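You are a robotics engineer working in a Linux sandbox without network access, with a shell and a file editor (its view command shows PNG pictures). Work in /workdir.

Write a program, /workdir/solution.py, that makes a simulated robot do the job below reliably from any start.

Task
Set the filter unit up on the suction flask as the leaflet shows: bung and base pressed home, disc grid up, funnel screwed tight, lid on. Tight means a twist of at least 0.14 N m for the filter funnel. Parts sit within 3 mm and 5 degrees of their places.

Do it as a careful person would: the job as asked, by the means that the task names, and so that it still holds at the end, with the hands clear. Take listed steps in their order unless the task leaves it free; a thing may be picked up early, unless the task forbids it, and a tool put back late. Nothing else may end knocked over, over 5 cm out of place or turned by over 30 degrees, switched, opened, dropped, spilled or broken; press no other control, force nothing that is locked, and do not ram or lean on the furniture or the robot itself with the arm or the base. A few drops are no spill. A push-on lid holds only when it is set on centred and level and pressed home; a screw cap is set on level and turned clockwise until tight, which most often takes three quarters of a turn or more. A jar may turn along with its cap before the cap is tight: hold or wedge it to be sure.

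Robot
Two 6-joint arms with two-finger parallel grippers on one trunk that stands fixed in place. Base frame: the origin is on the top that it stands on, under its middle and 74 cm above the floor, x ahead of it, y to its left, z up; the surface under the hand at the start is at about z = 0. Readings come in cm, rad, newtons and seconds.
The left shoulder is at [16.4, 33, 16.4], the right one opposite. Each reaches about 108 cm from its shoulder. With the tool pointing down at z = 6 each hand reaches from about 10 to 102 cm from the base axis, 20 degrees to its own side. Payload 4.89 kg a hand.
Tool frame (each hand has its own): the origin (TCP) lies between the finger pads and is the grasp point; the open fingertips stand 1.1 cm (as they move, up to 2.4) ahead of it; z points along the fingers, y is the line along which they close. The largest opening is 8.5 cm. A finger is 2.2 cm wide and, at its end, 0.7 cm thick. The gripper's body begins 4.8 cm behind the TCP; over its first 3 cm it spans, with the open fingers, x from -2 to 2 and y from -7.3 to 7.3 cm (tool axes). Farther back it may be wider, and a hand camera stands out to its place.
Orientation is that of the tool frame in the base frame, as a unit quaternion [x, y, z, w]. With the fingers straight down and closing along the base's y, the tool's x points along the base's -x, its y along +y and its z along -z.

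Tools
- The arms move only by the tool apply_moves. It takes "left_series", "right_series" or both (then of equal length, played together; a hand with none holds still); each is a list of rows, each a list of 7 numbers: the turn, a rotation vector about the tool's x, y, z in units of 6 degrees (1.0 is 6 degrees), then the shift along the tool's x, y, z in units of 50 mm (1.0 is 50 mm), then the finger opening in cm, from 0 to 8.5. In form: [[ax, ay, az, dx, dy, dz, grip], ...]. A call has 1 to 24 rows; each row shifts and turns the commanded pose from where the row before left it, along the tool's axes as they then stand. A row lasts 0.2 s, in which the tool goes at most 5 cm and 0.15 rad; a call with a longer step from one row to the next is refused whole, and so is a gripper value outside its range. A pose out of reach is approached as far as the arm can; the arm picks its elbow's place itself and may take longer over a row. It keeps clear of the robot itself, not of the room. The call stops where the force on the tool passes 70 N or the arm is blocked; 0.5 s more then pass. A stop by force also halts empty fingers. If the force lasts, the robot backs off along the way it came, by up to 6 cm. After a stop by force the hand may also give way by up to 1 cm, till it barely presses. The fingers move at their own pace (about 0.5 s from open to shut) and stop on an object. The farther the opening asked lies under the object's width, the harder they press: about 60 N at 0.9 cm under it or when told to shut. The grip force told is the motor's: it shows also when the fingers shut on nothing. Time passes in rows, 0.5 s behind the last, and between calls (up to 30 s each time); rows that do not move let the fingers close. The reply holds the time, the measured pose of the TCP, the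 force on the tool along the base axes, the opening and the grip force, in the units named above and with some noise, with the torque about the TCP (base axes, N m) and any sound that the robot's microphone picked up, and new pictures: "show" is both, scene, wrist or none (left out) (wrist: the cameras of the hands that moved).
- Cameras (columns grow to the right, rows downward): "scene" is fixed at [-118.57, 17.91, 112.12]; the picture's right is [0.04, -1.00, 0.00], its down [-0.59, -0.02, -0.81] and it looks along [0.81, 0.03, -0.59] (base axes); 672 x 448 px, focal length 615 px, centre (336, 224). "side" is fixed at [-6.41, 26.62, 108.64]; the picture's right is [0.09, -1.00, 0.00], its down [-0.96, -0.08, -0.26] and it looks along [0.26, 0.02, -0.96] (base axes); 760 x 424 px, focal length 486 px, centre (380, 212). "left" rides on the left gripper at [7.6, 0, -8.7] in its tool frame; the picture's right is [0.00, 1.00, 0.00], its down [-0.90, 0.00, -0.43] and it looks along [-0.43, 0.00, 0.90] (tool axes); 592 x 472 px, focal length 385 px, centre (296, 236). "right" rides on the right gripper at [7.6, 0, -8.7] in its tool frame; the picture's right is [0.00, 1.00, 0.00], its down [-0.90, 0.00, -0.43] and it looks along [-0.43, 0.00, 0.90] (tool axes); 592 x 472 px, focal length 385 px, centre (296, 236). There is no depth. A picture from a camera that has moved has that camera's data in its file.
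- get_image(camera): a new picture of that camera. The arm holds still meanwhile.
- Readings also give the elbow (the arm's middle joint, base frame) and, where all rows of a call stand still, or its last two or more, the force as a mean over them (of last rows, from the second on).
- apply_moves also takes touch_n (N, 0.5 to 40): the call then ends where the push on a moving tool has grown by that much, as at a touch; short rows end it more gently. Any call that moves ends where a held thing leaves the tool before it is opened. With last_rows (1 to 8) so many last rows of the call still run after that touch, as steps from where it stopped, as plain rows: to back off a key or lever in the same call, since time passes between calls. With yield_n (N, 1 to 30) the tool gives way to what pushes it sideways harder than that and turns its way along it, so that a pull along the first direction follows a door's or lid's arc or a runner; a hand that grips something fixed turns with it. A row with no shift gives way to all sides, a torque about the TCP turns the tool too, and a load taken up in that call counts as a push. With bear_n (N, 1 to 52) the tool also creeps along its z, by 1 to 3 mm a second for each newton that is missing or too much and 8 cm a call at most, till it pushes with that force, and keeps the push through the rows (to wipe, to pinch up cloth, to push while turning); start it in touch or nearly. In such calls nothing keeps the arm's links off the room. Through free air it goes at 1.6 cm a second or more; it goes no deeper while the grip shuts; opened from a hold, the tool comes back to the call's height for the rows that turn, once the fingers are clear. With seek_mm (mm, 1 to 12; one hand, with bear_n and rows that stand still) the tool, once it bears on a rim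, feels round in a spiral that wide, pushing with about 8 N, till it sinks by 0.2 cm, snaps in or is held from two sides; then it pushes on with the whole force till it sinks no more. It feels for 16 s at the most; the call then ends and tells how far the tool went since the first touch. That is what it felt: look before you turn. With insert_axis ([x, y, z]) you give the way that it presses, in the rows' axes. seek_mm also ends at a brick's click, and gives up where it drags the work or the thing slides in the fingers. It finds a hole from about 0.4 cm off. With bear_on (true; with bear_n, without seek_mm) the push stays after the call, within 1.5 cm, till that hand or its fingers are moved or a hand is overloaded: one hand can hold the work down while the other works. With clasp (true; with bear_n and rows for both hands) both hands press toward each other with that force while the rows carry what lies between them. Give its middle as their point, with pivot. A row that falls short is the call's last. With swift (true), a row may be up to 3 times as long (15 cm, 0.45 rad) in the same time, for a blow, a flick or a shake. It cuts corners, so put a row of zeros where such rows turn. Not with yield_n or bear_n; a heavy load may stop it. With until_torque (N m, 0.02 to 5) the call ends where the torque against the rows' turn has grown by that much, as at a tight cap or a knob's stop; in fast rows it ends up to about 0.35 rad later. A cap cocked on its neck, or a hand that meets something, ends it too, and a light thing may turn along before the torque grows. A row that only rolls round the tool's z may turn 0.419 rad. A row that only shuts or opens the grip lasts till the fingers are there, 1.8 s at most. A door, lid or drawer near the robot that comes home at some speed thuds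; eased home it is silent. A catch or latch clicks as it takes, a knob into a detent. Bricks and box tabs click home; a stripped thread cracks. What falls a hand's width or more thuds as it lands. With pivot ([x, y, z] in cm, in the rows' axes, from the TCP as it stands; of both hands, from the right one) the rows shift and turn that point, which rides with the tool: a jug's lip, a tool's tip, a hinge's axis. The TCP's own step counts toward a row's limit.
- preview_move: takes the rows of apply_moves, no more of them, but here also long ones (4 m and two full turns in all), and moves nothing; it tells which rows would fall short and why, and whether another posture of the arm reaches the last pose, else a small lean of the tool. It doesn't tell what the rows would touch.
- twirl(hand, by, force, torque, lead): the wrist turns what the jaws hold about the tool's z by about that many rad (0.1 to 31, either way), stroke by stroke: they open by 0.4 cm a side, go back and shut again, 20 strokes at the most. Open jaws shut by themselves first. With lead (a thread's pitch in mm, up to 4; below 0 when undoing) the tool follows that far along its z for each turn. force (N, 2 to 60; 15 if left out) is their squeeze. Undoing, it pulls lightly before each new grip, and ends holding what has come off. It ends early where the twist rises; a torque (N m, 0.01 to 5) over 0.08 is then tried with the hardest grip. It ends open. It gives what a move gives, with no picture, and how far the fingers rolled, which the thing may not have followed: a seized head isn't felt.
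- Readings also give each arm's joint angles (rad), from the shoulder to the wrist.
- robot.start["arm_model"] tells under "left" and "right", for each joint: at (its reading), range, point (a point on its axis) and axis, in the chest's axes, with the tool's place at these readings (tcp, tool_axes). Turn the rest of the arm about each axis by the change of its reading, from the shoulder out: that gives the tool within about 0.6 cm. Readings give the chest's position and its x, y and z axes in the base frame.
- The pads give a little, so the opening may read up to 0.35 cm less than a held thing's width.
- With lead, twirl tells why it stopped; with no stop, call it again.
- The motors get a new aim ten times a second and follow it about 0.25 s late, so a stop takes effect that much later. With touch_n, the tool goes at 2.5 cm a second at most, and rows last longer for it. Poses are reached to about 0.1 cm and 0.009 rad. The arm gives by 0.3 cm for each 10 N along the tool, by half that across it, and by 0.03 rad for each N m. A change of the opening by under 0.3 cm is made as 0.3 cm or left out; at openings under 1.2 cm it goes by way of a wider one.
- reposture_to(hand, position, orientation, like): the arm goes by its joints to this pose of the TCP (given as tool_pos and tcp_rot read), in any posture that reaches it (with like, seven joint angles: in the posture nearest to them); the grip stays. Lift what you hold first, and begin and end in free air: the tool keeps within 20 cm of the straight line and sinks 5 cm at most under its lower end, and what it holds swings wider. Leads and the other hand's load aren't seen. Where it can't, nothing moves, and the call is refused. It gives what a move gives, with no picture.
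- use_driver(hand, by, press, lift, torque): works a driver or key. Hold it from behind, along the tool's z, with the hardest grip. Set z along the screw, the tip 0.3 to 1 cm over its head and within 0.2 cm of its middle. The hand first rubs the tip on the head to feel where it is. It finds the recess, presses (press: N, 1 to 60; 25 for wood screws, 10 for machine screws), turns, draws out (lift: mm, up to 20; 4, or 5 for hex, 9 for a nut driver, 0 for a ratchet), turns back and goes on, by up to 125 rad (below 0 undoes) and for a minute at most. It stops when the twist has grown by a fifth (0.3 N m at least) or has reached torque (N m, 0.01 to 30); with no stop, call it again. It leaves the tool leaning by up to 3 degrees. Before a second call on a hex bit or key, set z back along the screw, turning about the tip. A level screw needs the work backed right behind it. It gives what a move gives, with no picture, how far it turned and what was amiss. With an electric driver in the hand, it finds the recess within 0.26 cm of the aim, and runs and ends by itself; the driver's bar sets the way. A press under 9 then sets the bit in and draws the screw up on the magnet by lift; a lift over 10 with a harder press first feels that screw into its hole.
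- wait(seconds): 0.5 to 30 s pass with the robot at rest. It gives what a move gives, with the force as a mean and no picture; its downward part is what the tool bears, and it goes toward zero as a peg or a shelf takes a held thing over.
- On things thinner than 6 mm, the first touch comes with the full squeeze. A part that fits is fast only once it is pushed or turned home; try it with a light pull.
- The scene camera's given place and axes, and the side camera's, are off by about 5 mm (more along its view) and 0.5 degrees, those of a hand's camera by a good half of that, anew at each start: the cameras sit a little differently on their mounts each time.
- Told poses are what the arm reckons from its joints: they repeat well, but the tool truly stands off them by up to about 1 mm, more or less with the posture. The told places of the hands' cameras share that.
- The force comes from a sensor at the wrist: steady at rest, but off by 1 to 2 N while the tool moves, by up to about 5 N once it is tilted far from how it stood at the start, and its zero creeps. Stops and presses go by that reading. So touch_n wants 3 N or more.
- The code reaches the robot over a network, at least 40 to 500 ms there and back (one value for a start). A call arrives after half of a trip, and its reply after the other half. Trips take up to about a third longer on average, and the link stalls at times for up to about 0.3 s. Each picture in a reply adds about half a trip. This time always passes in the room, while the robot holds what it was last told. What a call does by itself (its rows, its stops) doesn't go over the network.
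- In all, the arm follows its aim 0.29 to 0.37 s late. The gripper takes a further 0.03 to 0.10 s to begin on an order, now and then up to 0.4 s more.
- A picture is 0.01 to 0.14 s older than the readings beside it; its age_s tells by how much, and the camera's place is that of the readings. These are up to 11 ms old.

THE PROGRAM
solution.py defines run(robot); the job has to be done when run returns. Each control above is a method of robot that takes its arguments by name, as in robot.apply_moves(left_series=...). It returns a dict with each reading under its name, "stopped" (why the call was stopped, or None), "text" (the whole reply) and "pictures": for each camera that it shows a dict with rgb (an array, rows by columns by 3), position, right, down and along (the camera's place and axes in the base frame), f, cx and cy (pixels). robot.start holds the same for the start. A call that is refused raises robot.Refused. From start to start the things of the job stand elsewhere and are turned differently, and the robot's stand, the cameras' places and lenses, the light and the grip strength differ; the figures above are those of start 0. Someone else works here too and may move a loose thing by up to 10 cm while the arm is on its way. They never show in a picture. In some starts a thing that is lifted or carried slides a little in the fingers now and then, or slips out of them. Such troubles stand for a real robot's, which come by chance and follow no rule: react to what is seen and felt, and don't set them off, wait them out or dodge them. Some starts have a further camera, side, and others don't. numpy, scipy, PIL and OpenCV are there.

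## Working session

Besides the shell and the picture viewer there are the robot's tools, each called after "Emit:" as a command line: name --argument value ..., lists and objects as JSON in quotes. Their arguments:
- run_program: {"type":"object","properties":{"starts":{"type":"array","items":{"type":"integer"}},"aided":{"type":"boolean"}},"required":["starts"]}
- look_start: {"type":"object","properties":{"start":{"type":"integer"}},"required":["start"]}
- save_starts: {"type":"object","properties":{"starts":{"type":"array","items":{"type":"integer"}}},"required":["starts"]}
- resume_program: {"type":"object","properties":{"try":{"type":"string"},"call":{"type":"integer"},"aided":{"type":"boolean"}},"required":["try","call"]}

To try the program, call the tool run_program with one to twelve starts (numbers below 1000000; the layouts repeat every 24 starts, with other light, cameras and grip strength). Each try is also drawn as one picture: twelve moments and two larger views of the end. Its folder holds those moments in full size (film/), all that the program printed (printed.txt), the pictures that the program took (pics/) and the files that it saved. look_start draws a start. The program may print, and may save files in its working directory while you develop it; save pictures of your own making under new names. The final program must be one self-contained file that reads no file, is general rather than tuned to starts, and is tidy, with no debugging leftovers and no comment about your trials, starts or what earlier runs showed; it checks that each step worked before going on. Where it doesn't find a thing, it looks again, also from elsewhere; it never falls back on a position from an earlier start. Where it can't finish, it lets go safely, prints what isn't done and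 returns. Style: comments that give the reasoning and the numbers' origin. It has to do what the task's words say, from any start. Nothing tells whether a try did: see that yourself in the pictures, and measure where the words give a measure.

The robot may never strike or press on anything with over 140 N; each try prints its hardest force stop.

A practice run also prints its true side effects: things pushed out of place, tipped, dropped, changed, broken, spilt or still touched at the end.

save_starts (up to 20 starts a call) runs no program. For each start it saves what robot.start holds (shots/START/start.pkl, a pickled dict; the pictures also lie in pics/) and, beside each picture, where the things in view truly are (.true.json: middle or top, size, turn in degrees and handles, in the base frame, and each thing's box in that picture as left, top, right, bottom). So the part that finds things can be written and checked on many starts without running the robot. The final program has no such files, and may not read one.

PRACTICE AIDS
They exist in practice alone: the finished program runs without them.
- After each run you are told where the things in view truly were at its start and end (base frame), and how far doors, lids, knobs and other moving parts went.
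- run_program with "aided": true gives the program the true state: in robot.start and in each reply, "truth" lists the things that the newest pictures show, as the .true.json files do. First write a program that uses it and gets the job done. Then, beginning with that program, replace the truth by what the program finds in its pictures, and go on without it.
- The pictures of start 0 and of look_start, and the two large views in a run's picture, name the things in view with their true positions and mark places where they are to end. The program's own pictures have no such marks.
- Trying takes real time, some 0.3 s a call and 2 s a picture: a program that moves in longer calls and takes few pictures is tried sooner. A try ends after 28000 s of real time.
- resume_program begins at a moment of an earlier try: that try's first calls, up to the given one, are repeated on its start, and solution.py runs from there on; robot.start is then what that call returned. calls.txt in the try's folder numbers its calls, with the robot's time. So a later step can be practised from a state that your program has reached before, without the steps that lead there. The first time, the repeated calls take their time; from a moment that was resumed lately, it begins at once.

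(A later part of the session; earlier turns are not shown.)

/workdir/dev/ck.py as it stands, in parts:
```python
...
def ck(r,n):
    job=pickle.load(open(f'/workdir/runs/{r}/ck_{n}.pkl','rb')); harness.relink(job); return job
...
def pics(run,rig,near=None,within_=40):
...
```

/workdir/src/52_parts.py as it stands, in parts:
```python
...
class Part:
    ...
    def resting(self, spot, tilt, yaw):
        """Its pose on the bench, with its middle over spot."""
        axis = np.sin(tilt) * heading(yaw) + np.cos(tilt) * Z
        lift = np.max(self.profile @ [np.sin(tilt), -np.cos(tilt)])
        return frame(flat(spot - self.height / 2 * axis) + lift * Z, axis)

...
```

```bash
cd /workdir; cat src/90_job.py
```

```text
# ---------------------------------------------------------------------------
# The job.
# ---------------------------------------------------------------------------

SQUEEZE = 0.7       # the opening asked lies this far under a part's width: 35 to 50 N
PRESS = 50.0        # N: push fits take up to 45
TIGHT = 0.22        # N m: the 0.14 asked for, with a margin for the sensor's noise
THREAD = 3 * np.pi  # the funnel's thread takes a turn and a half


class Groping:
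    """Where to try next for a seat that is narrower than the eye is sure.

    It is likeliest at the aim, more in doubt along the line of sight than
    across it, and unlikely wherever a try has met the rim.
    """

    OFFSETS = np.dstack([*np.mgrid[-0.6:0.6:49j, -0.6:0.6:49j], np.zeros((49, 49))])

    def __init__(self, sight, slack):
        self.slack = slack
        self.chance = (1 + (norm(self.OFFSETS) ** 2 - 0.5 * (self.OFFSETS @ sight) ** 2) / 0.2 ** 2) ** -2.5

    def best(self):
        return self.OFFSETS.reshape(-1, 3)[np.argmax(ndimage.gaussian_filter(self.chance, 2))]

    def missed(self, offset):
        self.chance *= 1 - 0.9 * np.exp(-(norm(self.OFFSETS - offset) / self.slack) ** 4)


class Job:
    def __init__(self, robot):
        self.place = Workplace(robot)
        self.rig = self.place.rig
        self.troubles = (Setback, robot.Refused)
        self.failures = []      # tool poses at which something went wrong
        self.out_of_reach = set()
        self.engaged = {}       # for a hand whose fingers are at a part: the hold
        self.screwed = 0.0      # how far the funnel was turned since it was set on

    # Finding a part

    def find(self, hand, part, near):
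        """Looks closely at a resting part. Gives the view, or None if it or another has moved."""
        place = self.place
        view = place.look_at(hand, apply(place.poses[part], 0.7 * part.height * Z), 26.0, near)
        others = [other for other, pose in place.poses.items() if other not in (part, *place.stack) and not place.load
                  and norm(pose[:3, 3] - view.eye) < 40 and place.in_sight(view, other.middle(pose))]
        moved = [other for other in (part, *others) if not place.confirm(other, [view], 0.4)]
        for other in moved:
            place.lose(other)
        for other in moved:
            if not place.spot(other, [view], place.last_seen[other], 14):
                self.locate(other)
        return None if moved else view

    def locate(self, part):
        """Finds a lost part: on the stack if it was lost over that, and else on the bench."""
        place = self.place
        if (part not in place.stack and place.last_seen[part][2] > 10
                and norm(flat(place.last_seen[part] - place.last_seen[FLASK])) < 12):
            place.note(part, shift(flat(place.last_seen[FLASK]) + SEATS[part].loose * Z))
            if self.inspect(part, self.look_at_seat(part)):
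                return
        place.search(part)

    def planner(self, part):
        place = self.place
        if FLASK not in place.poses:
            self.locate(FLASK)
        if part not in place.poses and not place.load:
            self.locate(part)
        return Planner(place, part, self.failures)

    # Taking it

    def approach(self, part):
        """Brings a hand before the part, open and lined up with it."""
        place = self.place
        for _ in range(4):
            planner = self.planner(part)
            ways = planner.grasps()
            if not ways:
                self.make_room(FULL_SWING)
                if part in self.out_of_reach:
                    place.mapped_without.pop(part, None)
                    place.bench.trim()
                self.out_of_reach.add(part)
                place.lose(part)        # a new search also maps its surroundings afresh
                raise Setback("no hand can take it where it lies")
            hand = ways[0].hand
            place.park(OTHER[hand], planner.work)
            if self.find(hand, part, ways[0].joints):
                way = self.go_to([way for way in ways if way.hand == hand])
                if place.confirm(part, [place.look(hand)], 0.2):
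                    return way
        raise Setback("it is not where it was seen")

    def go_to(self, ways):
        """Travels to the beginning of one of the ways, all of one hand, and gives that one."""
        hand = ways[0].hand
        if hand not in self.place.load:
            ways = [way for way in ways if way.hold.width == ways[0].hold.width]
            self.rig.set_grip(hand, ways[0].hold.width + PLAY)
        return ways[self.place.travel(hand, [way.joints for way in ways])]

    def grip(self, way, part):
        """From the stand-off straight in, and shut."""
        rig, hand, goal = self.rig, way.hand, self.place.poses[part] @ way.tool
        rig.straight(hand, goal @ shift(-STAND_OFF * Z))
        self.engaged[hand] = way.hold
        # The second, short stage makes good what the joints lag in the first.
        blocked = any(rig.feel(hand, apply(goal, -short * Z) - rig.pose(hand)[:3, 3], 0.3, 1.5 * TOUCH)
                      for short in (0.6, 0.0))
        if not blocked:
            rig.set_grip(hand, way.hold.width - SQUEEZE)
        if blocked or not self.grips(hand, way.hold):
            self.failures.append(goal)
            raise Setback("the fingers did not get hold of it")

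    def grips(self, hand, hold):
        """The pads give by up to 0.35 cm; empty fingers reach the opening that was asked."""
        return -0.55 < self.rig.opening(hand) - hold.width < 0.3

    def let_go(self, hand):
        self.rig.set_grip(hand, self.engaged.pop(hand).width + PLAY)
        self.place.load.pop(hand, None)
        clear = self.rig.pose(hand) @ shift(-STAND_OFF * Z)
        try:
            self.rig.straight(hand, clear, 1.0)
        except Slipped:     # the robot also tells so when fingertips come off what they have pressed on
            self.rig.straight(hand, clear, 1.0)

    def pick_up(self, part):
        place, rig = self.place, self.rig
        way = self.approach(part)
        self.grip(way, part)
        pose = place.poses.pop(part)
        place.load[way.hand] = part, way.hold
        place.mapped_without[part] = place.bench.stations
        place.handled.add(part)
        self.out_of_reach.discard(part)
        rig.snaps, self.screwed = 0, 0.0
        rig.move_by(way.hand, lift_of(part, pose) * Z)

    def hindrance(self, part):
        """A loose part that lies close by one that could not be taken, or None."""
        place = self.place
        return next((other for other in place.poses if other not in (*place.stack, *self.out_of_reach)
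                     and part in self.out_of_reach and norm(place.last_seen[other] - place.last_seen[part]) < 10), None)

    def make_room(self, shoulder_room=0.0):
        """Sets the flask a little aside, if it stands too close by a shoulder to be worked on."""
        place, rig = self.place, self.rig
        planner = self.planner(FLASK)
        if crampedness(place, planner.work[0], shoulder_room - 0.5) < np.inf:
            return
        way, step = removal(planner, shoulder_room)
        place.park(OTHER[way.hand], planner.work)
        if self.find(way.hand, FLASK, way.joints):
            self.go_to([way])
            if place.confirm(FLASK, [place.look(way.hand)], 0.2):
                self.grip(way, FLASK)
                rig.move_by(way.hand, lift_of(FLASK, place.poses[FLASK]) * Z)
                rig.move_by(way.hand, step)
                rig.feel(way.hand, -1.2 * Z, 0.1, TOUCH)
                foot = place.poses[FLASK][:3, 3]
                for part, pose in list(place.poses.items()):
                    if norm(flat(pose[:3, 3] - foot)) < 2:
                        place.note(part, shift(step) @ pose)
                return self.let_go(way.hand)
        raise Setback("the flask is not where it was seen")

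    def check_hold(self, hand):
        """Measures how the part sits in the fingers, and takes that for the hold. Gives the view."""
        place, view = self.place, self.rig.look(hand)
        part, hold = place.load[hand]
        # Flat pads leave it free to slide between them and to swing round the line they close along.
        fit = refit(part.solid, view.tool @ inv(hold.tool), view.tool @ shift(hold.contact),
                    [0.1, 0.03, 0.1, 0.01, 0.02, 0.01], [0.5, 0.03, 0.5, 0.01, 0.15, 0.01], [view],
                    [(other.solid, place.poses[other]) for other in place.stack if other in place.poses])
        if not self.grips(hand, hold) or fit.support < 0.25:
            raise Setback("it does not sit in the fingers")
        hold = copy.copy(hold)
        hold.tool = inv(fit.pose) @ view.tool
        place.load[hand] = part, hold
        view.held = place.carried(hand, view.tool)
        return view

    def held_pose(self, hand):
        return self.rig.pose(hand) @ inv(self.place.load[hand][1].tool)

    # Setting it down

    def deliver(self, hand, part):
        """Sets the held part on its seat if this hold allows, and else where it can be taken anew."""
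        for _ in range(3):
            planner = self.planner(part)
            planner.parked[OTHER[hand]] = self.rig.joints(OTHER[hand])
            self.check_hold(hand)
            hold = self.place.load[hand][1]
            ways = planner.seatings(hand, hold) if hold.cost is not None else []
            if not ways:
                return self.lay_down(hand, planner, planner.detours[1])
            first = self.find(hand, SEATS[part].carrier, ways[0].joints)
            if first:
                self.go_to(ways)
                return self.set_on(hand, part, first)
            self.place.park(OTHER[hand], [self.place.last_seen[FLASK]])
        raise Setback("the flask is not where it was seen")

    def lay_down(self, hand, planner, layings=()):
        """Lays the held part on the bench: in the cheapest of the layings, or else wherever it can."""
        place = self.place
        part, hold = place.load[hand]
        layings = [*layings, *((99.0, rest, rest) for _, rest in planner.layings())]
        # More is left to the touch than was planned if the part has shifted in the fingers.
        options = sorted(((onward + way.cost + 20 * felt, way, rest)
                          for onward, released, rest in layings for felt in (0.2, 0.7)
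                          for way in planner.releases(hand, hold, released, felt)[:1]), key=lambda option: option[0])
        rest = options[place.travel(hand, [way.joints for _, way, _ in options])][2]
        if not self.rig.feel(hand, -(HOVER + 1.2) * Z, 0.1, TOUCH):
            place.top[within(10, rest[:3, 3])] = 0
            raise Setback("there is no bench under it")
        place.note(part, rest)
        self.let_go(hand)

    def seat_of(self, part):
        return flat(self.place.last_seen[FLASK]) + SEATS[part].rim * Z

    def line_up(self, hand, foot):
        """Brings the held part upright, with its foot at that point."""
        goal = frame(foot, Z, self.held_pose(hand)[:3, 0]) @ self.place.load[hand][1].tool
        self.rig.straight(hand, goal, 0.7)

    def lift_to(self, hand, height):
        self.rig.move_by(hand, (height - self.held_pose(hand)[2, 3]) * Z)

    def take_aim(self, hand, part, earlier):
        """Measures the held part and its seat in one picture, where the camera's errors cancel."""
        view = self.check_hold(hand)
        if not all(self.place.confirm(SEATS[part].carrier, views, 0.12) for views in ([view], [*earlier, view])):
            raise Setback("the flask is not where it was seen")
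        return view

    def set_on(self, hand, part, view):
        """Lines the part up by eye, and lets it down till it is felt to have gone in."""
        rig, seat = self.rig, SEATS[part]
        self.check_hold(hand)
        for gap in (1.6, 0.9):
            self.line_up(hand, self.seat_of(part) + gap * Z)
            view = self.take_aim(hand, part, [view])
        groping = Groping(unit(self.seat_of(part) - view.eye), seat.slack)
        lowest = seat.home - 0.4 - 0.07 * seat.push     # the arm gives by up to 0.5 mm a newton
        # Fingertips that reach far down the part land on the rim before it is in very deep.
        tips = apply(self.place.load[hand][1].tool, fingertip(rig.opening(hand)) * Z)[2]
        entered = np.clip(seat.rim - tips + 0.07, seat.entered, seat.rim - 0.11)
        # Sliding round on the rim would rock the light flask, so the part is lifted for each try.
        for attempt in range(1, 25):
            # The joints lag by about 1 mm in the way they last went: the aim is set on the way down.
            for gap in (0.7, 0.5, 0.3):
                self.line_up(hand, self.seat_of(part) + groping.best() + gap * Z)
            touched = rig.feel(hand, (lowest - self.held_pose(hand)[2, 3]) * Z, 0.1, seat.push)
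            if self.held_pose(hand)[2, 3] < entered:
                self.check_hold(hand)       # the hand also goes deep if the part slides up in it
            if not touched:
                break
            if self.held_pose(hand)[2, 3] < entered:
                self.place.note(part, self.held_pose(hand))
                return self.let_go(hand)
            groping.missed(flat(self.held_pose(hand)[:3, 3] - self.seat_of(part)))
            self.lift_to(hand, seat.rim + 0.9)
            if attempt % 4 == 0:
                self.take_aim(hand, part, [])       # the tries may have nudged the flask
        self.failures.append(rig.pose(hand))
        raise Setback("it did not go into its seat")

    # Making it fast

    def over(self, part, holds):
        """The ways from above to a part on the stack: by the first hold that has any, and the better hand."""
        planner = self.planner(part)
        pose = shift(self.place.poses[part][:3, 3])
        for hold in holds:
            ways = max((planner.ways(hand, hold, pose, HOVER, False) for hand in HANDS),
                       key=lambda ways: len(ways) - 3 * ways[0].cost if ways else -99)
            if ways:
                self.place.park(OTHER[ways[0].hand], planner.work)
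                return ways
        self.make_room()
        raise Setback("no hand gets at it from above")

    def press_home(self, part):
        place, rig, seat = self.place, self.rig, SEATS[part]
        # The fingertips bear on the bung beside its hole, and on the floor of the base's recess.
        # Close by its own shoulder the hand has to lean.
        face = {BUNG: 2.7, BASE: 7.8}[part]
        way = self.go_to(self.over(part, [Hold(1.2 - PLAY, face, 0.0, 0.4, lean * DEG)
                                          for lean in (0, -10, 10, -20, 20)]))
        hand = way.hand
        self.expect_seated(part, [place.look(hand)])
        rig.straight(hand, shift(apply(place.poses[part], face * Z) + (1.2 - face) * Z) @ way.tool, 1.0)
        self.engaged[hand] = way.hold
        if not rig.feel(hand, -2.2 * Z, 0.1, TOUCH):
            raise Setback("it is not under the fingers")
        down = (-Z @ rig.pose(hand)[:3, :3]).tolist()
        # It goes home by a mere millimetre, so the snap is the surer sign.
        for force in (PRESS, PRESS + 2):
            rig.rest(hand, 10, bear_n=force, insert_axis=down)
            rig.rest(hand, 6, bear_n=3.0, insert_axis=down)
            if rig.snaps:
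                break
        tips = apply(rig.pose(hand), np.outer([-0.7, 0.7], X) + fingertip(rig.opening(hand)) * Z)
        proud = tips[:, 2].min() - face - seat.home
        self.let_go(hand)
        if proud > (0.3 if rig.snaps else 0.15):
            raise Setback(f"it still stands {10 * proud:.0f} mm proud")

    def screw_tight(self, part):
        """Turns the funnel clockwise, stroke by stroke, till it has twice withstood the twist."""
        place, rig = self.place, self.rig
        ways = sorted(self.over(part, [TWIST]), key=lambda way: way.joints[5])
        # The longest run of neighbouring ways is the arc through which the hand can roll.
        breaks = np.flatnonzero(np.diff([way.joints[5] for way in ways]) > 0.3) + 1
        arc = [ways[k] for k in max(np.split(np.arange(len(ways)), breaks), key=len)]
        hand, sweep = arc[0].hand, arc[-1].joints[5] - arc[0].joints[5]
        if sweep < 0.5:
            raise Setback("no hand has room to turn it")
        way = self.go_to([arc[0] if hand == "right" else arc[-1]])
        self.expect_seated(part, [place.look(hand)])
        place.note(part, shift(flat(apply(place.poses[part], 6 * Z)) + SEATS[part].loose * Z))
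        self.grip(way, part)
        rows, withstood, most = int(sweep / (18 * DEG)) + 1, False, self.screwed + 2 * THREAD
        while self.screwed < most:
            # Pushing down wedges the stack against the bench; harder, once that is found to turn along.
            roll, push = rig.joints(hand)[5], 25.0 if self.screwed < THREAD + 2 else PRESS
            stopped = rig.send(hand, [np.eye(4)] * 3 + [turn(sweep / rows * Z)] * rows,
                               bear_n=push, until_torque=TIGHT)
            stroke = abs(rig.joints(hand)[5] - roll)
            self.screwed += stroke
            rig.rest(hand, 6, bear_n=1.0)
            if "torque" not in stopped if stopped else stroke < sweep / 3:
                raise Setback(stopped or "the hand cannot turn there")
            if stopped and withstood and stroke < 1.2:
                return self.let_go(hand)
            withstood = bool(stopped)
            rig.set_grip(hand, way.hold.width + PLAY)
            rig.send(hand, [turn(-stroke / rows * Z)] * rows + [np.eye(4)])
            rig.set_grip(hand, way.hold.width - SQUEEZE)
        raise Setback("it does not come tight")

    # Checking

    def look_at_seat(self, part):
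        return self.place.look_closely(self.seat_of(part), 22.0)

    def inspect(self, part, views):
        """Measures how a part sits on the stack. Tells whether it shows there at all."""
        place, before = self.place, self.place.poses[part]
        # One view alone tells little of the height. The part may have sunk in since it was let go.
        sunk = 0.1 if len(views) == 1 else 0.3
        guesses = [before, shift(flat(part.middle(before)) + SEATS[part].loose * Z)]
        fit = max((refit(part.solid, guess, shift(part.middle(guess)), [0.15, 0.15, sunk / 2, 0.03, 0.03, 0],
                         [0.6, 0.6, sunk, 0.1, 0.1, 0], views, place.neighbours(part)) for guess in guesses),
                  key=lambda fit: fit.support)
        if merit(part, fit) < 0.8 * CONVINCING[part]:
            place.lose(part)
            return False
        place.note(part, fit.pose)
        return True

    def seated(self, part):
        pose, seat = self.place.poses.get(part), SEATS[part]
        return (pose is not None and angle(pose[:3, 2], Z) < 4 * DEG
                and norm(flat(pose[:3, 3] - self.seat_of(part))) < 1.0
                and seat.home - 1 < pose[2, 3] < seat.entered + 0.1)

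    def expect_seated(self, part, views):
        if not (self.inspect(part, views) and self.seated(part)):
            if not self.place.confirm(SEATS[part].carrier, views, 0.4):
                self.place.lose(FLASK)
            raise Setback("it does not sit upright in its seat")

    # The whole

    def mount(self, part):
        place = self.place
        if place.top is None:
            place.look_round()
        for _ in range(10):
            if place.load:
                (hand, (held, _)), = place.load.items()
                if held is part:
                    self.deliver(hand, part)
                else:
                    self.check_hold(hand)
                    self.lay_down(hand, self.planner(held))
            elif part not in place.poses:
                self.planner(part)
            elif not self.seated(part):
                if part is not LID:
                    self.make_room()
                self.pick_up(self.hindrance(part) or part)
        if not self.seated(part):
            raise Setback("it did not get to its seat")
        if part in (BUNG, BASE):
            self.press_home(part)
        elif part is FUNNEL:
            self.screw_tight(part)
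        else:
            self.expect_seated(part, self.look_at_seat(part))
        place.stack.append(part)
        place.note(part, place.poses[part])

    def recover(self):
        """After a setback: gets the hands free of the work, and notes what has left the fingers."""
        place, rig = self.place, self.rig
        for hand in list(self.engaged):
            rig.rest(hand, 3)
            if hand not in place.load:
                self.let_go(hand)
                continue
            (part, hold), pose = place.load[hand], self.held_pose(hand)
            place.last_seen[part] = part.middle(pose)
            offset = pose[:3, 3] - self.seat_of(part)
            at_seat = norm(flat(offset)) < 3 and offset[2] < HOVER - 0.5
            if self.grips(hand, hold):
                if at_seat:
                    self.lift_to(hand, SEATS[part].rim + HOVER)
            elif at_seat or part.middle(pose)[2] < 8:
                self.let_go(hand)
            else:
                del place.load[hand], self.engaged[hand]

    def persevere(self, part):
        """Tells whether the part could be mounted, in a few goes."""
        self.failures.clear()
        patience = 12
        while patience > 0:
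            try:
                self.recover()
                self.mount(part)
                return True
            except self.troubles as trouble:
                print(f"Trouble with the {part.name}: {trouble}.")
                self.place.berth += 2.0 * isinstance(trouble, Blocked)
                patience -= 5 if isinstance(trouble, Missing) else 1
        return False

    def withdraw(self):
        """Puts down whatever is still held, and takes both hands clear."""
        place = self.place
        with contextlib.suppress(*self.troubles):
            self.recover()
            for hand, (part, _) in list(place.load.items()):
                self.lay_down(hand, Planner(place, part, self.failures))
        for hand in HANDS:
            with contextlib.suppress(*self.troubles):
                if hand in place.load:
                    self.rig.feel(hand, -self.rig.pose(hand)[2, 3] * Z, 0.2, TOUCH)
                    self.let_go(hand)
                place.park(hand, [place.last_seen.get(FLASK, np.zeros(3))])

    def run(self):
        done = list(itertools.takewhile(self.persevere, SEATS))
        self.withdraw()
        if len(done) < len(SEATS):
            print("Not done:", ", ".join(part.name for part in SEATS if part not in done))
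        else:
            print("The filter unit is set up.")


def run(robot):
    Job(robot).run()
```

```bash
cd /workdir; cat src/80_place.py; cat src/52_parts.py
```

```text
# ---------------------------------------------------------------------------
# What is known of the workplace, and getting about in it.
# ---------------------------------------------------------------------------

# The merit from which a fit counts as the part. Glass and amber plastic show few of their edges.
CONVINCING = {FLASK: 0.2, BUNG: 0.45, BASE: 0.42, DISC: 0.6, FUNNEL: 0.33, LID: 0.55}


class Workplace:
    def __init__(self, robot):
        self.rig = Rig(robot)
        self.bench = BenchMap()
        self.poses = {}         # of the parts that rest somewhere, as far as they are known
        self.last_seen = {}     # for each part, a point near which to look for it
        self.mapped_without = {}    # for a part that was taken up, how far the map had got by then
        self.handled = set()    # the parts that have been taken up
        self.stack = [FLASK]    # what has been put together
        self.load = {}          # for a hand that holds something: the part and the hold
        self.top = None         # the cells where there surely is bench
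        # Those where other things stood at first, and those that were seen to be without any.
        self.cluttered = self.bare = np.zeros(GRID_SIZE[:2], bool)
        self.berth = 2.5        # the room that a travelling arm leaves, where it can
        self.dead_ends = {hand: [] for hand in HANDS}       # postures to which no way was found
        self.bench.clear(self.rig.balls(ARM_BALLS))
        self.bench.update()

    # Moving about

    def shape(self, part):
        """The cylinders of a part where it rests. The flask may turn, so its barb may point any way."""
        barb = apply(self.poses[part], BARB_HEIGHT * Z)
        return (part.cylinders(self.poses[part])
                + [cylinder(barb - 0.5 * Z, barb + 0.5 * Z, BARB_REACH)] * (part is FLASK))

    def obstacles(self, without=None):
        # Fingers that take the flask by its neck also lie against the bung, but keep off the barb.
        found = [c for part in self.poses for c in self.shape(part)
                 if part is not without and (part, without) != (BUNG, FLASK)]
        if without is FLASK:
            found.append(self.shape(FLASK)[-1])
        if FLASK not in self.poses and self.bench.flask_found:
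            # It is gone from its place, by 10 cm at most.
            middle = flat(self.last_seen[FLASK])
            top = home_height(self.stack[-1]) + self.stack[-1].height
            found.append(cylinder(middle - 50 * Z, middle + top * Z, 10 + FLASK.radius))
        return found

    def space(self, hand):
        load = ()
        if hand in self.load:
            part, hold = self.load[hand]
            load = balls_along(part.cylinders(inv(hold.tool)))
        return Space(hand, self.rig.joints(OTHER[hand]), self.obstacles(), self.bench.field,
                     self.rig.bumps[hand], self.rig.opening(hand), load)

    def swing(self, hand):
        """How far the first joint can turn either way. Its housing is low, and has no way round anything."""
        now, space, ends = self.rig.joints(hand), self.space(hand), []
        for way in (-0.05, 0.05):
            postures = now + np.outer(np.arange(100), [way, 0, 0, 0, 0, 0])
            room = space.gaps(postures)[1][:, HOUSING]
            ends.append(postures[np.minimum.accumulate(room) > min(0.0, room[0]) - 0.2][-1, 0])
        return ends

    def reach(self, hand, goal):
        """Goes to a posture, if there is a way."""
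        corners = find_route(self.space(hand), self.rig.joints(hand), goal, self.berth)
        for corner in corners[1:]:      # it comes to rest at each, so that none is cut
            self.rig.go(hand, corner)
        return bool(corners)

    def travel(self, hand, goals):
        """Goes to the first of a few postures to which there is a way, and tells which."""
        for k, goal in enumerate(itertools.islice(goals, 4)):
            if self.reach(hand, goal):
                return k
            self.dead_ends[hand].append(goal)
        raise Setback(f"the {hand} arm has no free way")

    def remoteness(self, hand, joints, near):
        """How far a posture is from another, in cm; much more where a way to one like it was sought in vain."""
        return norm((joints - near) * LEVER) + 300 * sum(norm((joints - goal) * LEVER) < 50
                                                         for goal in self.dead_ends[hand])

    def parking(self, hand, points):
        """A posture that takes up little room, as far from some points as the upper arm is free to go."""
        now = self.rig.joints(hand)
        space = Space(hand, lookout(-1.0, 0.0), self.obstacles(), self.bench.field, self.rig.bumps[hand], WIDE_OPEN)
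        above = np.vstack([flat(point) + np.outer([5, 20, 40, 60], Z) for point in points])

        def worth(joints):
            distances = distance_to_cylinders(above, arm_cylinders(hand, joints))
            return np.minimum(distances, 30).mean() - 2 * abs(joints[0] - now[0]) - 2 * abs(joints[1])

        return max(leeway(space, now, 1.0), key=worth, default=now)

    def park(self, hand, points):
        """Takes an arm out of the way as far as it can. The other one may have to make way for that."""
        if not self.retreat(hand, points) and self.retreat(OTHER[hand], [shoulder_of(hand)]):
            self.retreat(hand, points)

    def retreat(self, hand, points):
        goal = self.parking(hand, points)
        return norm(goal - self.rig.joints(hand)) < 0.05 or self.reach(hand, goal)

    # Looking

    def look(self, hand):
        view = self.rig.look(hand)
        view.held = self.carried(hand, view.tool)
        return view

    def carried(self, hand, tool):
        return [(part.bulk, tool @ inv(hold.tool)) for holder, (part, hold) in self.load.items()
                if holder == hand]

    def in_sight(self, view, point):
        """Whether a view shows a part at that point, with nothing before it."""
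        around = point + ring(2.8, 0, 8)
        before = view.held + [(part.bulk, pose) for part, pose in self.poses.items()
                              if norm(flat(part.middle(pose) - point)) > 4]
        return (view.shows(around).all() and not view.hidden(around, before).any()
                and not screened(around, view.eye, self.bench.heights).any())

    def viewpoints(self, hand, point, distance, near, earlier):
        """Postures that show a point, unlike the earlier views; those closest to near first."""
        attitudes = [frame(point, np.sin(lean) * heading(bearing) - np.cos(lean) * Z, heading(bearing + roll))
                     for bearing in circle(12) for lean in (0.2, 0.55, 0.9) for roll in circle(4)]
        attitudes.append(tool_poses(hand, near)[0] @ CAMERA)
        attitudes[-1][:3, 3] = point
        # The point is to lie above the picture's middle, away from the fingers, or else beside a load.
        sights = [[0, 0.15, -1]] + ([[0.45, 0.2, -1], [-0.45, 0.2, -1]] if hand in self.load else [])
        cameras = np.array([attitude @ shift(distance * unit(np.array(sight)))
                            for attitude in attitudes for sight in sights])
        joints, room = self.space(hand).rate((cameras @ inv(CAMERA))[:, None], self.swing(hand))
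        trial = copy.copy(self.rig.latest[hand])
        for k in sorted(np.flatnonzero(room > 0.2), key=lambda k: self.remoteness(hand, joints[k, 0], near)):
            trial.pose, trial.balls = cameras[k], self.rig.balls(**{hand: joints[k, 0]})
            trial.held = self.carried(hand, cameras[k] @ inv(CAMERA))
            if self.in_sight(trial, point) and all(angle(view.eye - point, trial.eye - point) > 0.7
                                                   for view in earlier):
                yield joints[k, 0]

    def look_at(self, hand, point, distance, near=None, earlier=()):
        near = self.rig.joints(hand) if near is None else near
        self.travel(hand, self.viewpoints(hand, point, distance, near, earlier))
        return self.look(hand)

    def look_closely(self, point, distance):
        """Two views of a point from different sides, or one where there is no more room."""
        for hand in sorted(HANDS, key=lambda hand: norm(self.rig.pose(hand)[:3, 3] - point)):
            views = []
            with contextlib.suppress(Setback):
                for _ in range(2):
                    views.append(self.look_at(hand, point, distance, earlier=views))
            if views:
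                return views
        raise Setback("no camera gets a close look")

    def neighbours(self, part):
        """The other parts that are near enough to hide some of it. Glass hides nothing."""
        return [(other.solid, pose) for other, pose in self.poses.items() if other not in (part, FLASK)
                and norm(flat(other.middle(pose) - part.middle(self.poses[part]))) < 12]

    def note(self, part, pose):
        """Records a part's pose. What has been put together moves as one."""
        self.poses[part], self.last_seen[part] = pose, part.middle(pose)
        for other in self.stack if part in self.stack else ():
            self.poses[other] = shift(flat(part.middle(pose)) + home_height(other) * Z)
            self.last_seen[other] = other.middle(self.poses[other])

    def supposing(self, spot, stack):
        """The workplace as it would be with that stack at that spot."""
        trial = copy.copy(self)
        trial.poses, trial.last_seen, trial.stack = dict(self.poses), dict(self.last_seen), stack
        trial.note(FLASK, shift(spot))
        return trial

    def lose(self, part):
        for lost in self.stack if part in self.stack else [part]:
            self.poses.pop(lost, None)

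    def ground(self, point, radius):
        """The cells near a point on which a part could lie within reach: not those under a leaflet."""
        reach = np.any([within(100, shoulder_of(hand)) for hand in HANDS], 0)
        return reach & within(radius, point) & (ndimage.grey_erosion(self.bench.measured(), 3) < 13)

    def newcomers(self, views, region, centre):
        """Where something unknown lies on bench that was bare at first; the nearest few."""
        free = distance_to_cylinders(PLACES + Z, self.obstacles() + FIXTURES) > 2
        spots = patches(region & free & self.bare & (roughness(views) > ROUGH))
        return sorted(spots, key=lambda spot: norm(spot - centre))[:4]

    def credit(self, part, point):
        """Other kits have things that look much like a dropped part, but those were there all along."""
        cell = cells(point[:2])
        return 1.0 + (part in self.handled) * (0.3 * self.bare[cell] - 0.3 * self.cluttered[cell])

    def candidates(self, part, views, centre, radius):
        """What looks at least a little like the part in the views, round a point; the likeliest first."""
        standing = home_height(part) if part in self.stack else None
        region = self.ground(centre, radius)
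        hints = self.newcomers(views, region, centre) if standing is None else []
        taken = [other.middle(pose) for other, pose in self.poses.items()
                 if other is not part and other not in self.stack]
        fits = []
        for fit in sightings(part, views, region, self.bench.measured(), standing, hints):
            middle = part.middle(fit.pose)
            fit.merit *= self.credit(part, middle)
            if fit.merit > 0.55 * CONVINCING[part] and all(norm(middle - other) > 3 for other in taken):
                fits.append(fit)
        return sorted(fits, key=lambda fit: (fit.merit < CONVINCING[part],
                                             0.003 * norm(part.middle(fit.pose) - centre) - fit.merit))

    def accept(self, part, fits):
        """Takes the first of some fits for the part, if it is convincing. Tells whether it is."""
        found = bool(fits) and fits[0].merit >= CONVINCING[part]
        if found:
            self.note(part, fits[0].pose)
            self.bench.flask_found |= part is FLASK
        if FLASK in self.poses:
            for known in self.poses:
                self.bench.forget(self.shape(known), self.mapped_without.get(known, 0))
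            self.bench.update()
        return found

    def spot(self, part, views, centre, radius):
        """Looks for a part in the views, round a point. Tells whether it shows."""
        return self.accept(part, self.candidates(part, views, centre, radius))

    def rise(self, hand):
        """Before anything has been seen, the one way that is sure to be free is up."""
        pan, lift, elbow, _, wrist, roll = self.rig.joints(hand)
        if UPPER_ARM * np.sin(lift) + FOREARM * np.sin(lift + elbow) + WRIST_LINK < 0 or wrist < 0:
            # Plans know no arm that reaches back over its shoulder, or that has its wrist flipped.
            self.rig.reposture(hand, lookout(pan, max(lift, -0.3), roll, LOOKOUT + 10))
        now = self.rig.joints(hand)
        for joints in np.linspace(now, lookout(*now[[0, 1, 5]]), 3)[1:]:
            self.rig.go(hand, joints)
            self.bench.look_through(self.rig.look(hand))

    def look_round(self):
        """Maps the bench and finds the parts."""
        rig = self.rig
        for hand in HANDS:
            self.rise(hand)
        for camera in rig.fixed_cameras:
            self.bench.look_through(rig.look(camera))
        self.bench.update()
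        scene = rig.latest["scene"]
        focus = scene.at_height(scene.centre, 8.0)      # this camera is aimed at the job
        self.last_seen = dict.fromkeys(PARTS, focus)
        wanted = 1.0 * within(40, focus) + within(60, focus)
        survey = Survey(rig, self.bench, self.space)
        # Once the flask is found, the arms may move more freely and see the rest.
        for stops in (6, 8):
            survey.cover(wanted, stops, focus)
            self.spot(FLASK, survey.views, focus, 75)
        survey.cover(0 * wanted, 8, focus)      # what is left in doubt round the shoulders
        for part in SEATS:
            self.spot(part, survey.views, focus, 75)
        self.top = self.between_things(focus)
        rough = roughness(survey.views)
        things = (rough > ROUGH) | (self.bench.measured() > 2)
        things &= distance_to_cylinders(PLACES + Z, self.obstacles() + FIXTURES) > 3
        self.cluttered = ndimage.grey_closing(things, 7)
        self.bare = (rough > 0) & ~self.cluttered

    def between_things(self, focus):
        """The bench is convex, so it lies under the hull of all that stands on it."""
        standing = (self.bench.measured() > 2) & within(60, focus)
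        for point in [np.zeros(3), *map(shoulder_of, HANDS), *self.last_seen.values()]:
            standing |= within(5, point)
        hull = cv2.convexHull(cv2.findNonZero(standing.astype(np.uint8)))
        return cv2.fillConvexPoly(np.zeros(GRID_SIZE[:2], np.uint8), hull, 1)

    def search(self, part):
        """Looks for a part from new places, farther and farther round where it was last seen."""
        centre = self.last_seen[part]
        survey, tried = Survey(self.rig, self.bench, self.space), []
        for hand in HANDS:
            self.park(hand, [centre])
            if hand not in self.load:
                self.rig.set_grip(hand, WIDE_OPEN)      # takes the fingers out of the picture's middle
        for radius, times, stops in ((22, 2, 3), (45, 3, 7), (100, 3, 14)):
            survey.cover(times * 1.0 * within(radius, centre), stops, centre)
            # Any one of the parts that have been put together tells where they all are.
            for sought in self.stack if part in self.stack else [part]:
                for fit in self.candidates(sought, survey.views, centre, radius + 5)[:3]:
                    if all(norm(fit.pose[:3, 3] - other) > 3 for other in tried):
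                        tried.append(fit.pose[:3, 3])
                        if self.follow_up(sought, fit):
                            return
        raise Missing(f"the {part.name} is nowhere to be seen")

    def follow_up(self, part, fit):
        """Takes a close look at what seemed like the part from afar. Tells whether it is there."""
        if part in self.stack and self.accept(part, [fit]):
            return True     # nothing else looks like that, and it stands in one way only
        point = part.middle(fit.pose)
        try:
            views = self.look_closely(point, 30.0)
        except (Blocked, Slipped):
            raise
        except Setback:
            return self.accept(part, [fit])
        return self.spot(part, views, point, 8)

    def confirm(self, part, views, off=0.4):
        """Refines the pose of a resting part. Tells whether it still is about where it was."""
        fit = fit_on_bench(part, self.poses[part], views, off, 0.15 * off, self.neighbours(part))
        if fit.count < 30 and any(view.held for view in views):
            return True     # it is hidden by what the hand carries, so the last sight of it stands
        # In the stack, the other parts cover much of its colour.
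        if (fit.support > 0.3 if part in self.stack
                else fit.merit * self.credit(part, fit.pose[:3, 3]) > 0.8 * CONVINCING[part]):
            self.note(part, fit.pose)
            return True
        return False


def home_height(part):
    return SEATS[part].home if part in SEATS else 0.0
# ---------------------------------------------------------------------------
# The parts, as measured in close-up pictures. Each stands as it is assembled,
# with its foot at height 0.
# ---------------------------------------------------------------------------

class Part:
    """A part of the unit.

    profile is its outside in (radius, height), and hollow goes on from there
    round the inside. rests are the tilts of its axis, in degrees, at which it
    can lie on the bench: one for each side of its convex hull.
    """

    def __init__(self, name, colour, profile, hollow, rims, rests, opaque=None):
        self.name, self.colour, self.rests = name, colour, rests
        self.profile = np.array(profile, float)
        self.radius, self.height = self.profile.max(0)
        self.walls = [(a, b) for a, b in zip(profile, profile[1:]) if b[1] - a[1] > 0.25]
        self.solid = Solid(rims, self.walls, [profile + hollow] if opaque is None else opaque)
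        self.bulk = Solid([], [], [profile + [(0, self.height), (0, 0)]])    # for what it hides

    def middle(self, pose):
        return apply(pose, self.height / 2 * Z)

    def resting(self, spot, tilt, yaw):
        """Its pose on the bench, with its middle over spot."""
        axis = np.sin(tilt) * heading(yaw) + np.cos(tilt) * Z
        lift = np.max(self.profile @ [np.sin(tilt), -np.cos(tilt)])
        return frame(flat(spot - self.height / 2 * axis) + lift * Z, axis)

    def cylinders(self, pose):
        return [cylinder(apply(pose, z0 * Z), apply(pose, z1 * Z), max(r0, r1))
                for (r0, z0), (r1, z1) in self.walls]


FLASK = Part("flask", None,
             profile=[(4.35, 0), (4.35, 0.2), (4.35, 0.4), (4.35, 0.65), (2.05, 7.4), (2.02, 10.6),
                      (2.12, 10.6), (2.12, 11.0)],
             hollow=[], opaque=[], rests=[0],
             rims=[(4.32, 0.7), (2.12, 11.0), (1.7, 10.9)])
BARB_HEIGHT, BARB_REACH = 8.2, 4.9      # the flask's hose barb
BUNG = Part("bung", "blue",
            profile=[(1.48, 0), (1.76, 1.3), (2.1, 1.3), (2.1, 2.7)],
            hollow=[(0.66, 2.7), (0.48, 2.4), (0.48, 0)], rests=[0, 64.5, 90, 180],
            rims=[(2.1, 2.7), (0.66, 2.7), (2.1, 1.3), (1.48, 0)])
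BASE = Part("base", "orange",
            profile=[(0.37, 0), (0.495, 0.1), (0.495, 4.8), (1.1, 4.8), (1.1, 5.4), (0.85, 5.4), (2.77, 6.0),
                     (2.77, 7.1), (2.45, 7.1), (2.45, 8.2)],
            hollow=[(2.2, 8.2), (2.12, 7.8), (0, 7.8), (0, 0)], rests=[90, 67.5, 105, 180],
            rims=[(2.45, 8.2), (2.2, 8.2), (2.76, 7.1), (2.77, 6.0), (1.1, 5.37), (1.08, 4.8), (0.37, 0)])
DISC = Part("disc", "white",
            profile=[(2.05, 0), (2.01, 0.9)], hollow=[(0, 0.9), (0, 0)], rests=[0, 90, 180],
            rims=[(1.99, 0.88), (2.04, 0)])
FUNNEL = Part("funnel", "orange",
              profile=[(2.88, 0), (2.88, 1.63), (2.41, 2.15), (2.75, 7.8)], hollow=[],
              opaque=[[(2.59, 0), (2.88, 0), (2.88, 1.63), (2.41, 2.15), (1.8, 2.15), (2.5, 1.3)]],
              rests=[91, 0, 180],
              rims=[(2.74, 7.8), (2.88, 0), (2.59, 0), (2.89, 1.63), (2.43, 2.15),
                    (2.57, 4.46), (2.72, 6.7)])     # the last two are its graduation marks
LID = Part("lid", "white",
           profile=[(2.2, 0), (2.4, 0.6), (2.85, 0.6), (2.85, 0.95), (0.79, 1.0), (0.79, 2.5), (0.68, 2.6)],
           hollow=[(0, 2.6), (0, 0)], rests=[0, 142, 180],
           rims=[(2.85, 0.95), (2.84, 0.6), (0.68, 2.6), (2.2, 0)])
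PARTS = [FLASK, BUNG, BASE, DISC, FUNNEL, LID]
```

Emit:
run_program --starts '[104]' --aided true

```text
start 104: the program ran to its end; ended at 724 s after 357 calls; force stops 0; side effects: none; picture: runs/057_start104/film.png
truly, at the start (base frame, cm): suction flask middle [20.6, -32.4, 5.5], turned -45.0 degrees; filter disc middle [-2.9, -23.8, 0.5], turned -111.0 degrees; funnel lid middle [44.2, -48.1, 1.3], turned -85.0 degrees; silicone bung middle [10.2, -26.3, 1.4], turned 23.0 degrees; filter base middle [17.4, -14.7, 2.8], turned -144.0 degrees; filter funnel middle [25.7, -50.7, 2.8], turned -175.0 degrees; filter leaflet middle [39.2, -6.4, 13.3], turned -55.0 degrees
truly, at the end (base frame, cm): suction flask middle [22.6, -28.6, 5.5], turned -58.0 degrees; funnel lid middle [22.5, -28.3, 23.3], turned -115.0 degrees; silicone bung middle [22.5, -28.4, 11.1], turned 18.0 degrees; filter base middle [22.5, -28.4, 11.7], turned 82.0 degrees; filter funnel middle [22.5, -28.4, 18.7], turned -152.0 degrees
The filter unit is set up.
stack 6 calls 357 real 683 cpu 151
```

```bash
cd /workdir; ls runs/052_start109 | head -60; grep -n "SETBACK\|spot base" runs/052_start109/log.txt | head -20
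```

```text
calls.txt
ck_0.pkl
ck_133.pkl
ck_146.pkl
ck_170.pkl
ck_194.pkl
ck_212.pkl
ck_229.pkl
ck_246.pkl
ck_263.pkl
ck_280.pkl
ck_297.pkl
ck_314.pkl
ck_331.pkl
film
film.png
fit_0100_cbung.jpg
fit_0100_cbung.pkl
fit_0103_cbung.jpg
fit_0103_cbung.pkl
fit_0109_hbung.jpg
fit_0109_hbung.pkl
fit_0111_cflask.jpg
fit_0111_cflask.pkl
fit_0113_hbung.jpg
fit_0113_hbung.pkl
fit_0115_cflask.jpg
fit_0115_cflask.pkl
fit_0115_hbung.jpg
fit_0115_hbung.pkl
fit_0117_cflask.jpg
fit_0117_cflask.pkl
fit_0117_hbung.jpg
fit_0117_hbung.pkl
fit_0122_hbung.jpg
fit_0122_hbung.pkl
fit_0127_ibung.jpg
fit_0127_ibung.pkl
fit_0135_cbase.jpg
fit_0135_cbase.pkl
fit_0135_cdisc.jpg
fit_0135_cdisc.pkl
fit_0135_cfunnel.jpg
fit_0135_cfunnel.pkl
fit_0138_cbase.jpg
fit_0138_cbase.pkl
fit_0144_hbase.jpg
fit_0144_hbase.pkl
log.txt
pics
printed.txt
solution.py
sv_170.pkl
sv_194.pkl
sv_212.pkl
sv_229.pkl
sv_246.pkl
sv_263.pkl
sv_280.pkl
sv_297.pkl
9:[97 337s] spot base True 3 [ 21.42 -40.06   2.78] tilt 89.4 z 2.73 TRUE [21.3, -40.1, 2.8] y-20.0 t90 z0.0
60:[145 699s] SETBACK Slipped('it slipped out of the fingers')
65:[170 768s] spot base True 1 [ 42.   -46.97   1.96] tilt 68.5 z 0.46 TRUE [41.7, -47.0, 1.9] y122.0 t68 z-3.3
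70:[170 772s] SETBACK Setback('no hand can take it where it lies')
75:[194 855s] spot base True 1 [ 41.83 -46.63   1.94] tilt 66.4 z 0.30 TRUE [41.7, -47.0, 1.9] y122.0 t68 z-3.3
80:[194 865s] SETBACK Setback('no hand can take it where it lies')
85:[212 943s] spot base True 1 [ 41.84 -46.62   1.93] tilt 66.4 z 0.29 TRUE [41.7, -47.0, 1.9] y122.0 t68 z-3.3
90:[212 950s] SETBACK Setback('no hand can take it where it lies')
95:[229 1006s] spot base True 1 [ 41.81 -46.67   1.93] tilt 66.5 z 0.30 TRUE [41.7, -47.0, 1.9] y122.0 t68 z-3.3
100:[229 1013s] SETBACK Setback('no hand can take it where it lies')
105:[246 1078s] spot base True 1 [ 41.81 -46.68   1.93] tilt 66.4 z 0.30 TRUE [41.7, -47.0, 1.9] y122.0 t68 z-3.3
110:[246 1083s] SETBACK Setback('no hand can take it where it lies')
115:[263 1135s] spot base True 1 [ 41.8  -46.67   1.93] tilt 66.4 z 0.29 TRUE [41.7, -47.0, 1.9] y122.0 t68 z-3.3
120:[263 1140s] SETBACK Setback('no hand can take it where it lies')
125:[280 1197s] spot base True 1 [ 41.82 -46.71   1.94] tilt 66.4 z 0.29 TRUE [41.7, -47.0, 1.9] y122.0 t68 z-3.3
130:[280 1203s] SETBACK Setback('no hand can take it where it lies')
135:[297 1244s] spot base True 1 [ 41.8  -46.68   1.93] tilt 66.4 z 0.29 TRUE [41.7, -47.0, 1.9] y122.0 t68 z-3.3
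140:[297 1247s] SETBACK Setback('no hand can take it where it lies')
145:[314 1287s] spot base True 1 [ 41.79 -46.66   1.93] tilt 66.3 z 0.29 TRUE [41.7, -47.0, 1.9] y122.0 t68 z-3.3
150:[314 1290s] SETBACK Setback('no hand can take it where it lies')
```

```bash
cd /workdir; ls runs/052_start109/pics | grep -v json | sed -n 95,125p | tr '\n' ' '; sed -n 45,72p runs/052_start109/log.txt | cut -c1-220; cat dev/mont.py
```

```text
240_right.png 241_scene.png 242_side.png 248_right.png 250_right.png 252_right.png 254_right.png 256_right.png 258_right.png 259_scene.png 260_side.png 266_right.png 268_right.png 270_right.png 272_right.png 274_right.png 276_right.png 277_scene.png 278_side.png 283_right.png 286_right.png 288_right.png 290_right.png 292_right.png 294_right.png 295_scene.png 296_side.png 301_right.png 304_right.png 306_right.png 308_right.png [133 649s] CHECKPOINT
[133 649s] make_room
[133 649s] pick_up base
[135 666s] confirm base True 1 m0.79 s0.79 n184 [ 21.25 -40.01   2.78] tilt 89.3 z 2.73 TRUE [21.3, -40.1, 2.8] y-20.0 t90 z0.0
[135 666s] confirm disc True 1 m0.86 s0.86 n55 [ 23.54 -28.26   0.54] tilt 0.0 z 0.09 TRUE [23.5, -28.3, 0.5] y132.0 t0 z0.0
[135 666s] confirm funnel True 1 m0.67 s0.67 n272 [ 14.68 -52.69   2.84] tilt 91.3 z 2.93 TRUE [14.7, -52.8, 2.8] y-138.0 t91 z-0.1
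[138 671s] confirm base True 1 m0.81 s0.81 n244 [ 21.26 -40.01   2.79] tilt 89.5 z 2.76 TRUE [21.3, -40.1, 2.8] y-20.0 t90 z0.0
[138 671s] grip way(right -105 c2.5) base
[140 676s]   r {'touch_n': 6.0} n18 g2.8 [23.72, -39.98, 4.99] F [0.9, -1.0, -0.2] M [0.1, 0.12, -0.08] op 2.75 0.1 
[141 677s]   r {'touch_n': 6.0} n3 g2.8 [23.42, -40.1, 4.41] F [0.8, -1.2, -0.3] M [0.12, 0.12, -0.09] op 2.75 0.1 
[142 679s]   r {} n3 g0.3 [23.42, -40.1, 4.4] F [0.7, -1.3, 0.0] M [0.11, 0.11, -0.08] op 1.0 37.2 
[143 681s] deliver right base
[144 684s] hold base ['0.66', '0.68'] 239 [-0.08 -0.01  0.01  0.08 -0.24 -0.28] [ 21.25 -39.92   5.71] tilt 89.2 z 5.65 TRUE [21.2, -40.0, 5.7] y26.0 t89 z2.9
[144 689s] lay_down right
[145 699s]   r {} n11 g0.3 [27.77, -40.97, 22.96] F [0.0, -1.5, 0.4] M [0.18, -0.02, -0.1] op 0.27 0.0 ['st 5: the held thing left the tool']
[145 699s] SETBACK Slipped('it slipped out of the fingers')
[146 701s] CHECKPOINT
[146 701s] locate base
[146 701s] search base
[170 767s]   sightings [(0.71, 41, -46, 68), (0.49, 14, -51, 68), (0.38, 15, -53, 105)]
[170 768s] spot base True 1 [ 42.   -46.97   1.96] tilt 68.5 z 0.46 TRUE [41.7, -47.0, 1.9] y122.0 t68 z-3.3
[170 768s] make_room
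[170 769s] pick_up base
[170 771s] make_room
[170 772s] lose base
[170 772s] SETBACK Setback('no hand can take it where it lies')
[170 772s] CHECKPOINT
[170 772s] locate base
import sys,cv2,numpy as np
def mont(ims,cols,w=None):
    if w: ims=[cv2.resize(i,(w,int(i.shape[0]*w/i.shape[1])),interpolation=cv2.INTER_AREA if w<i.shape[1] else cv2.INTER_CUBIC) for i in ims]
    H=max(i.shape[0] for i in ims);W=max(i.shape[1] for i in ims)
    rows=(len(ims)+cols-1)//cols
    out=np.zeros((rows*H,cols*W,3),np.uint8)
    for k,i in enumerate(ims):
        r,c=divmod(k,cols); out[r*H:r*H+i.shape[0],c*W:c*W+i.shape[1]]=i
    return out
if __name__=='__main__':
    out,cols,w=sys.argv[1],int(sys.argv[2]),int(sys.argv[3])
    ims=[]
    for f in sys.argv[4:]:
        i=cv2.imread(f); cv2.putText(i,f[-34:],(4,16),0,0.55,(0,255,255),1); ims.append(i)
    cv2.imwrite(out,mont(ims,cols,w))
```

```bash
cd /workdir; P=runs/052_start109/pics; ls $P | grep -v json | awk -F_ '$1>160 && $1<215' | tr '\n' ' '; python3 dev/mont.py v/m109.jpg 2 592 $P/169_right.png $P/193_right.png $P/211_right.png $P/191_right.png 2>&1 | tail -1
```

```text
162_right.png 168_right.png 177_right.png 179_right.png 181_right.png 183_right.png 185_right.png 187_right.png 191_left.png 193_left.png 195_left.png 196_scene.png 197_side.png 204_right.png 206_right.png 208_right.png 210_right.png 212_right.png 214_right.png AttributeError: 'NoneType' object has no attribute 'shape'
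```

```bash
cd /workdir; P=runs/052_start109/pics; python3 dev/mont.py v/m109.jpg 2 592 $P/162_right.png $P/168_right.png $P/187_right.png $P/214_right.png 2>&1 | tail -1; cat > dev/t1.py <<'E'
from ck import *
job=ck('052_start109',170); pl=job.place
print({p.name:pl.last_seen[p].round(1) for p in PARTS})
V=pics('052_start109',job.rig,np.array([42,-47,2]),40); print([v.file for v in V])
for yaw in (122,302):
    P=BASE.resting(np.array([41.7,-47,0]),67.5*DEG,yaw*DEG); print(yaw,P[:3,3],P[:3,2])
E
cd dev; python3 t1.py
```

```text
{'flask': array([ 37.1, -44.5,   5.5]), 'bung': array([ 37.1, -44.5,  11. ]), 'base': array([ 42., -47.,   2.]), 'disc': array([ 23.5, -28.3,   0.5]), 'funnel': array([ 14.7, -52.7,   2.8]), 'lid': array([ 34.1, -26.7,   1.3])}
['118_right.json', '121_right.json', '128_right.json', '131_right.json', '133_right.json', '135_right.json', '137_right.json', '143_right.json', '149_right.json', '158_right.json', '162_right.json', '168_right.json']
122 [ 43.71 -50.21   0.42] [-0.49  0.78  0.38]
302 [ 39.69 -43.79   0.42] [ 0.49 -0.78  0.38]
```

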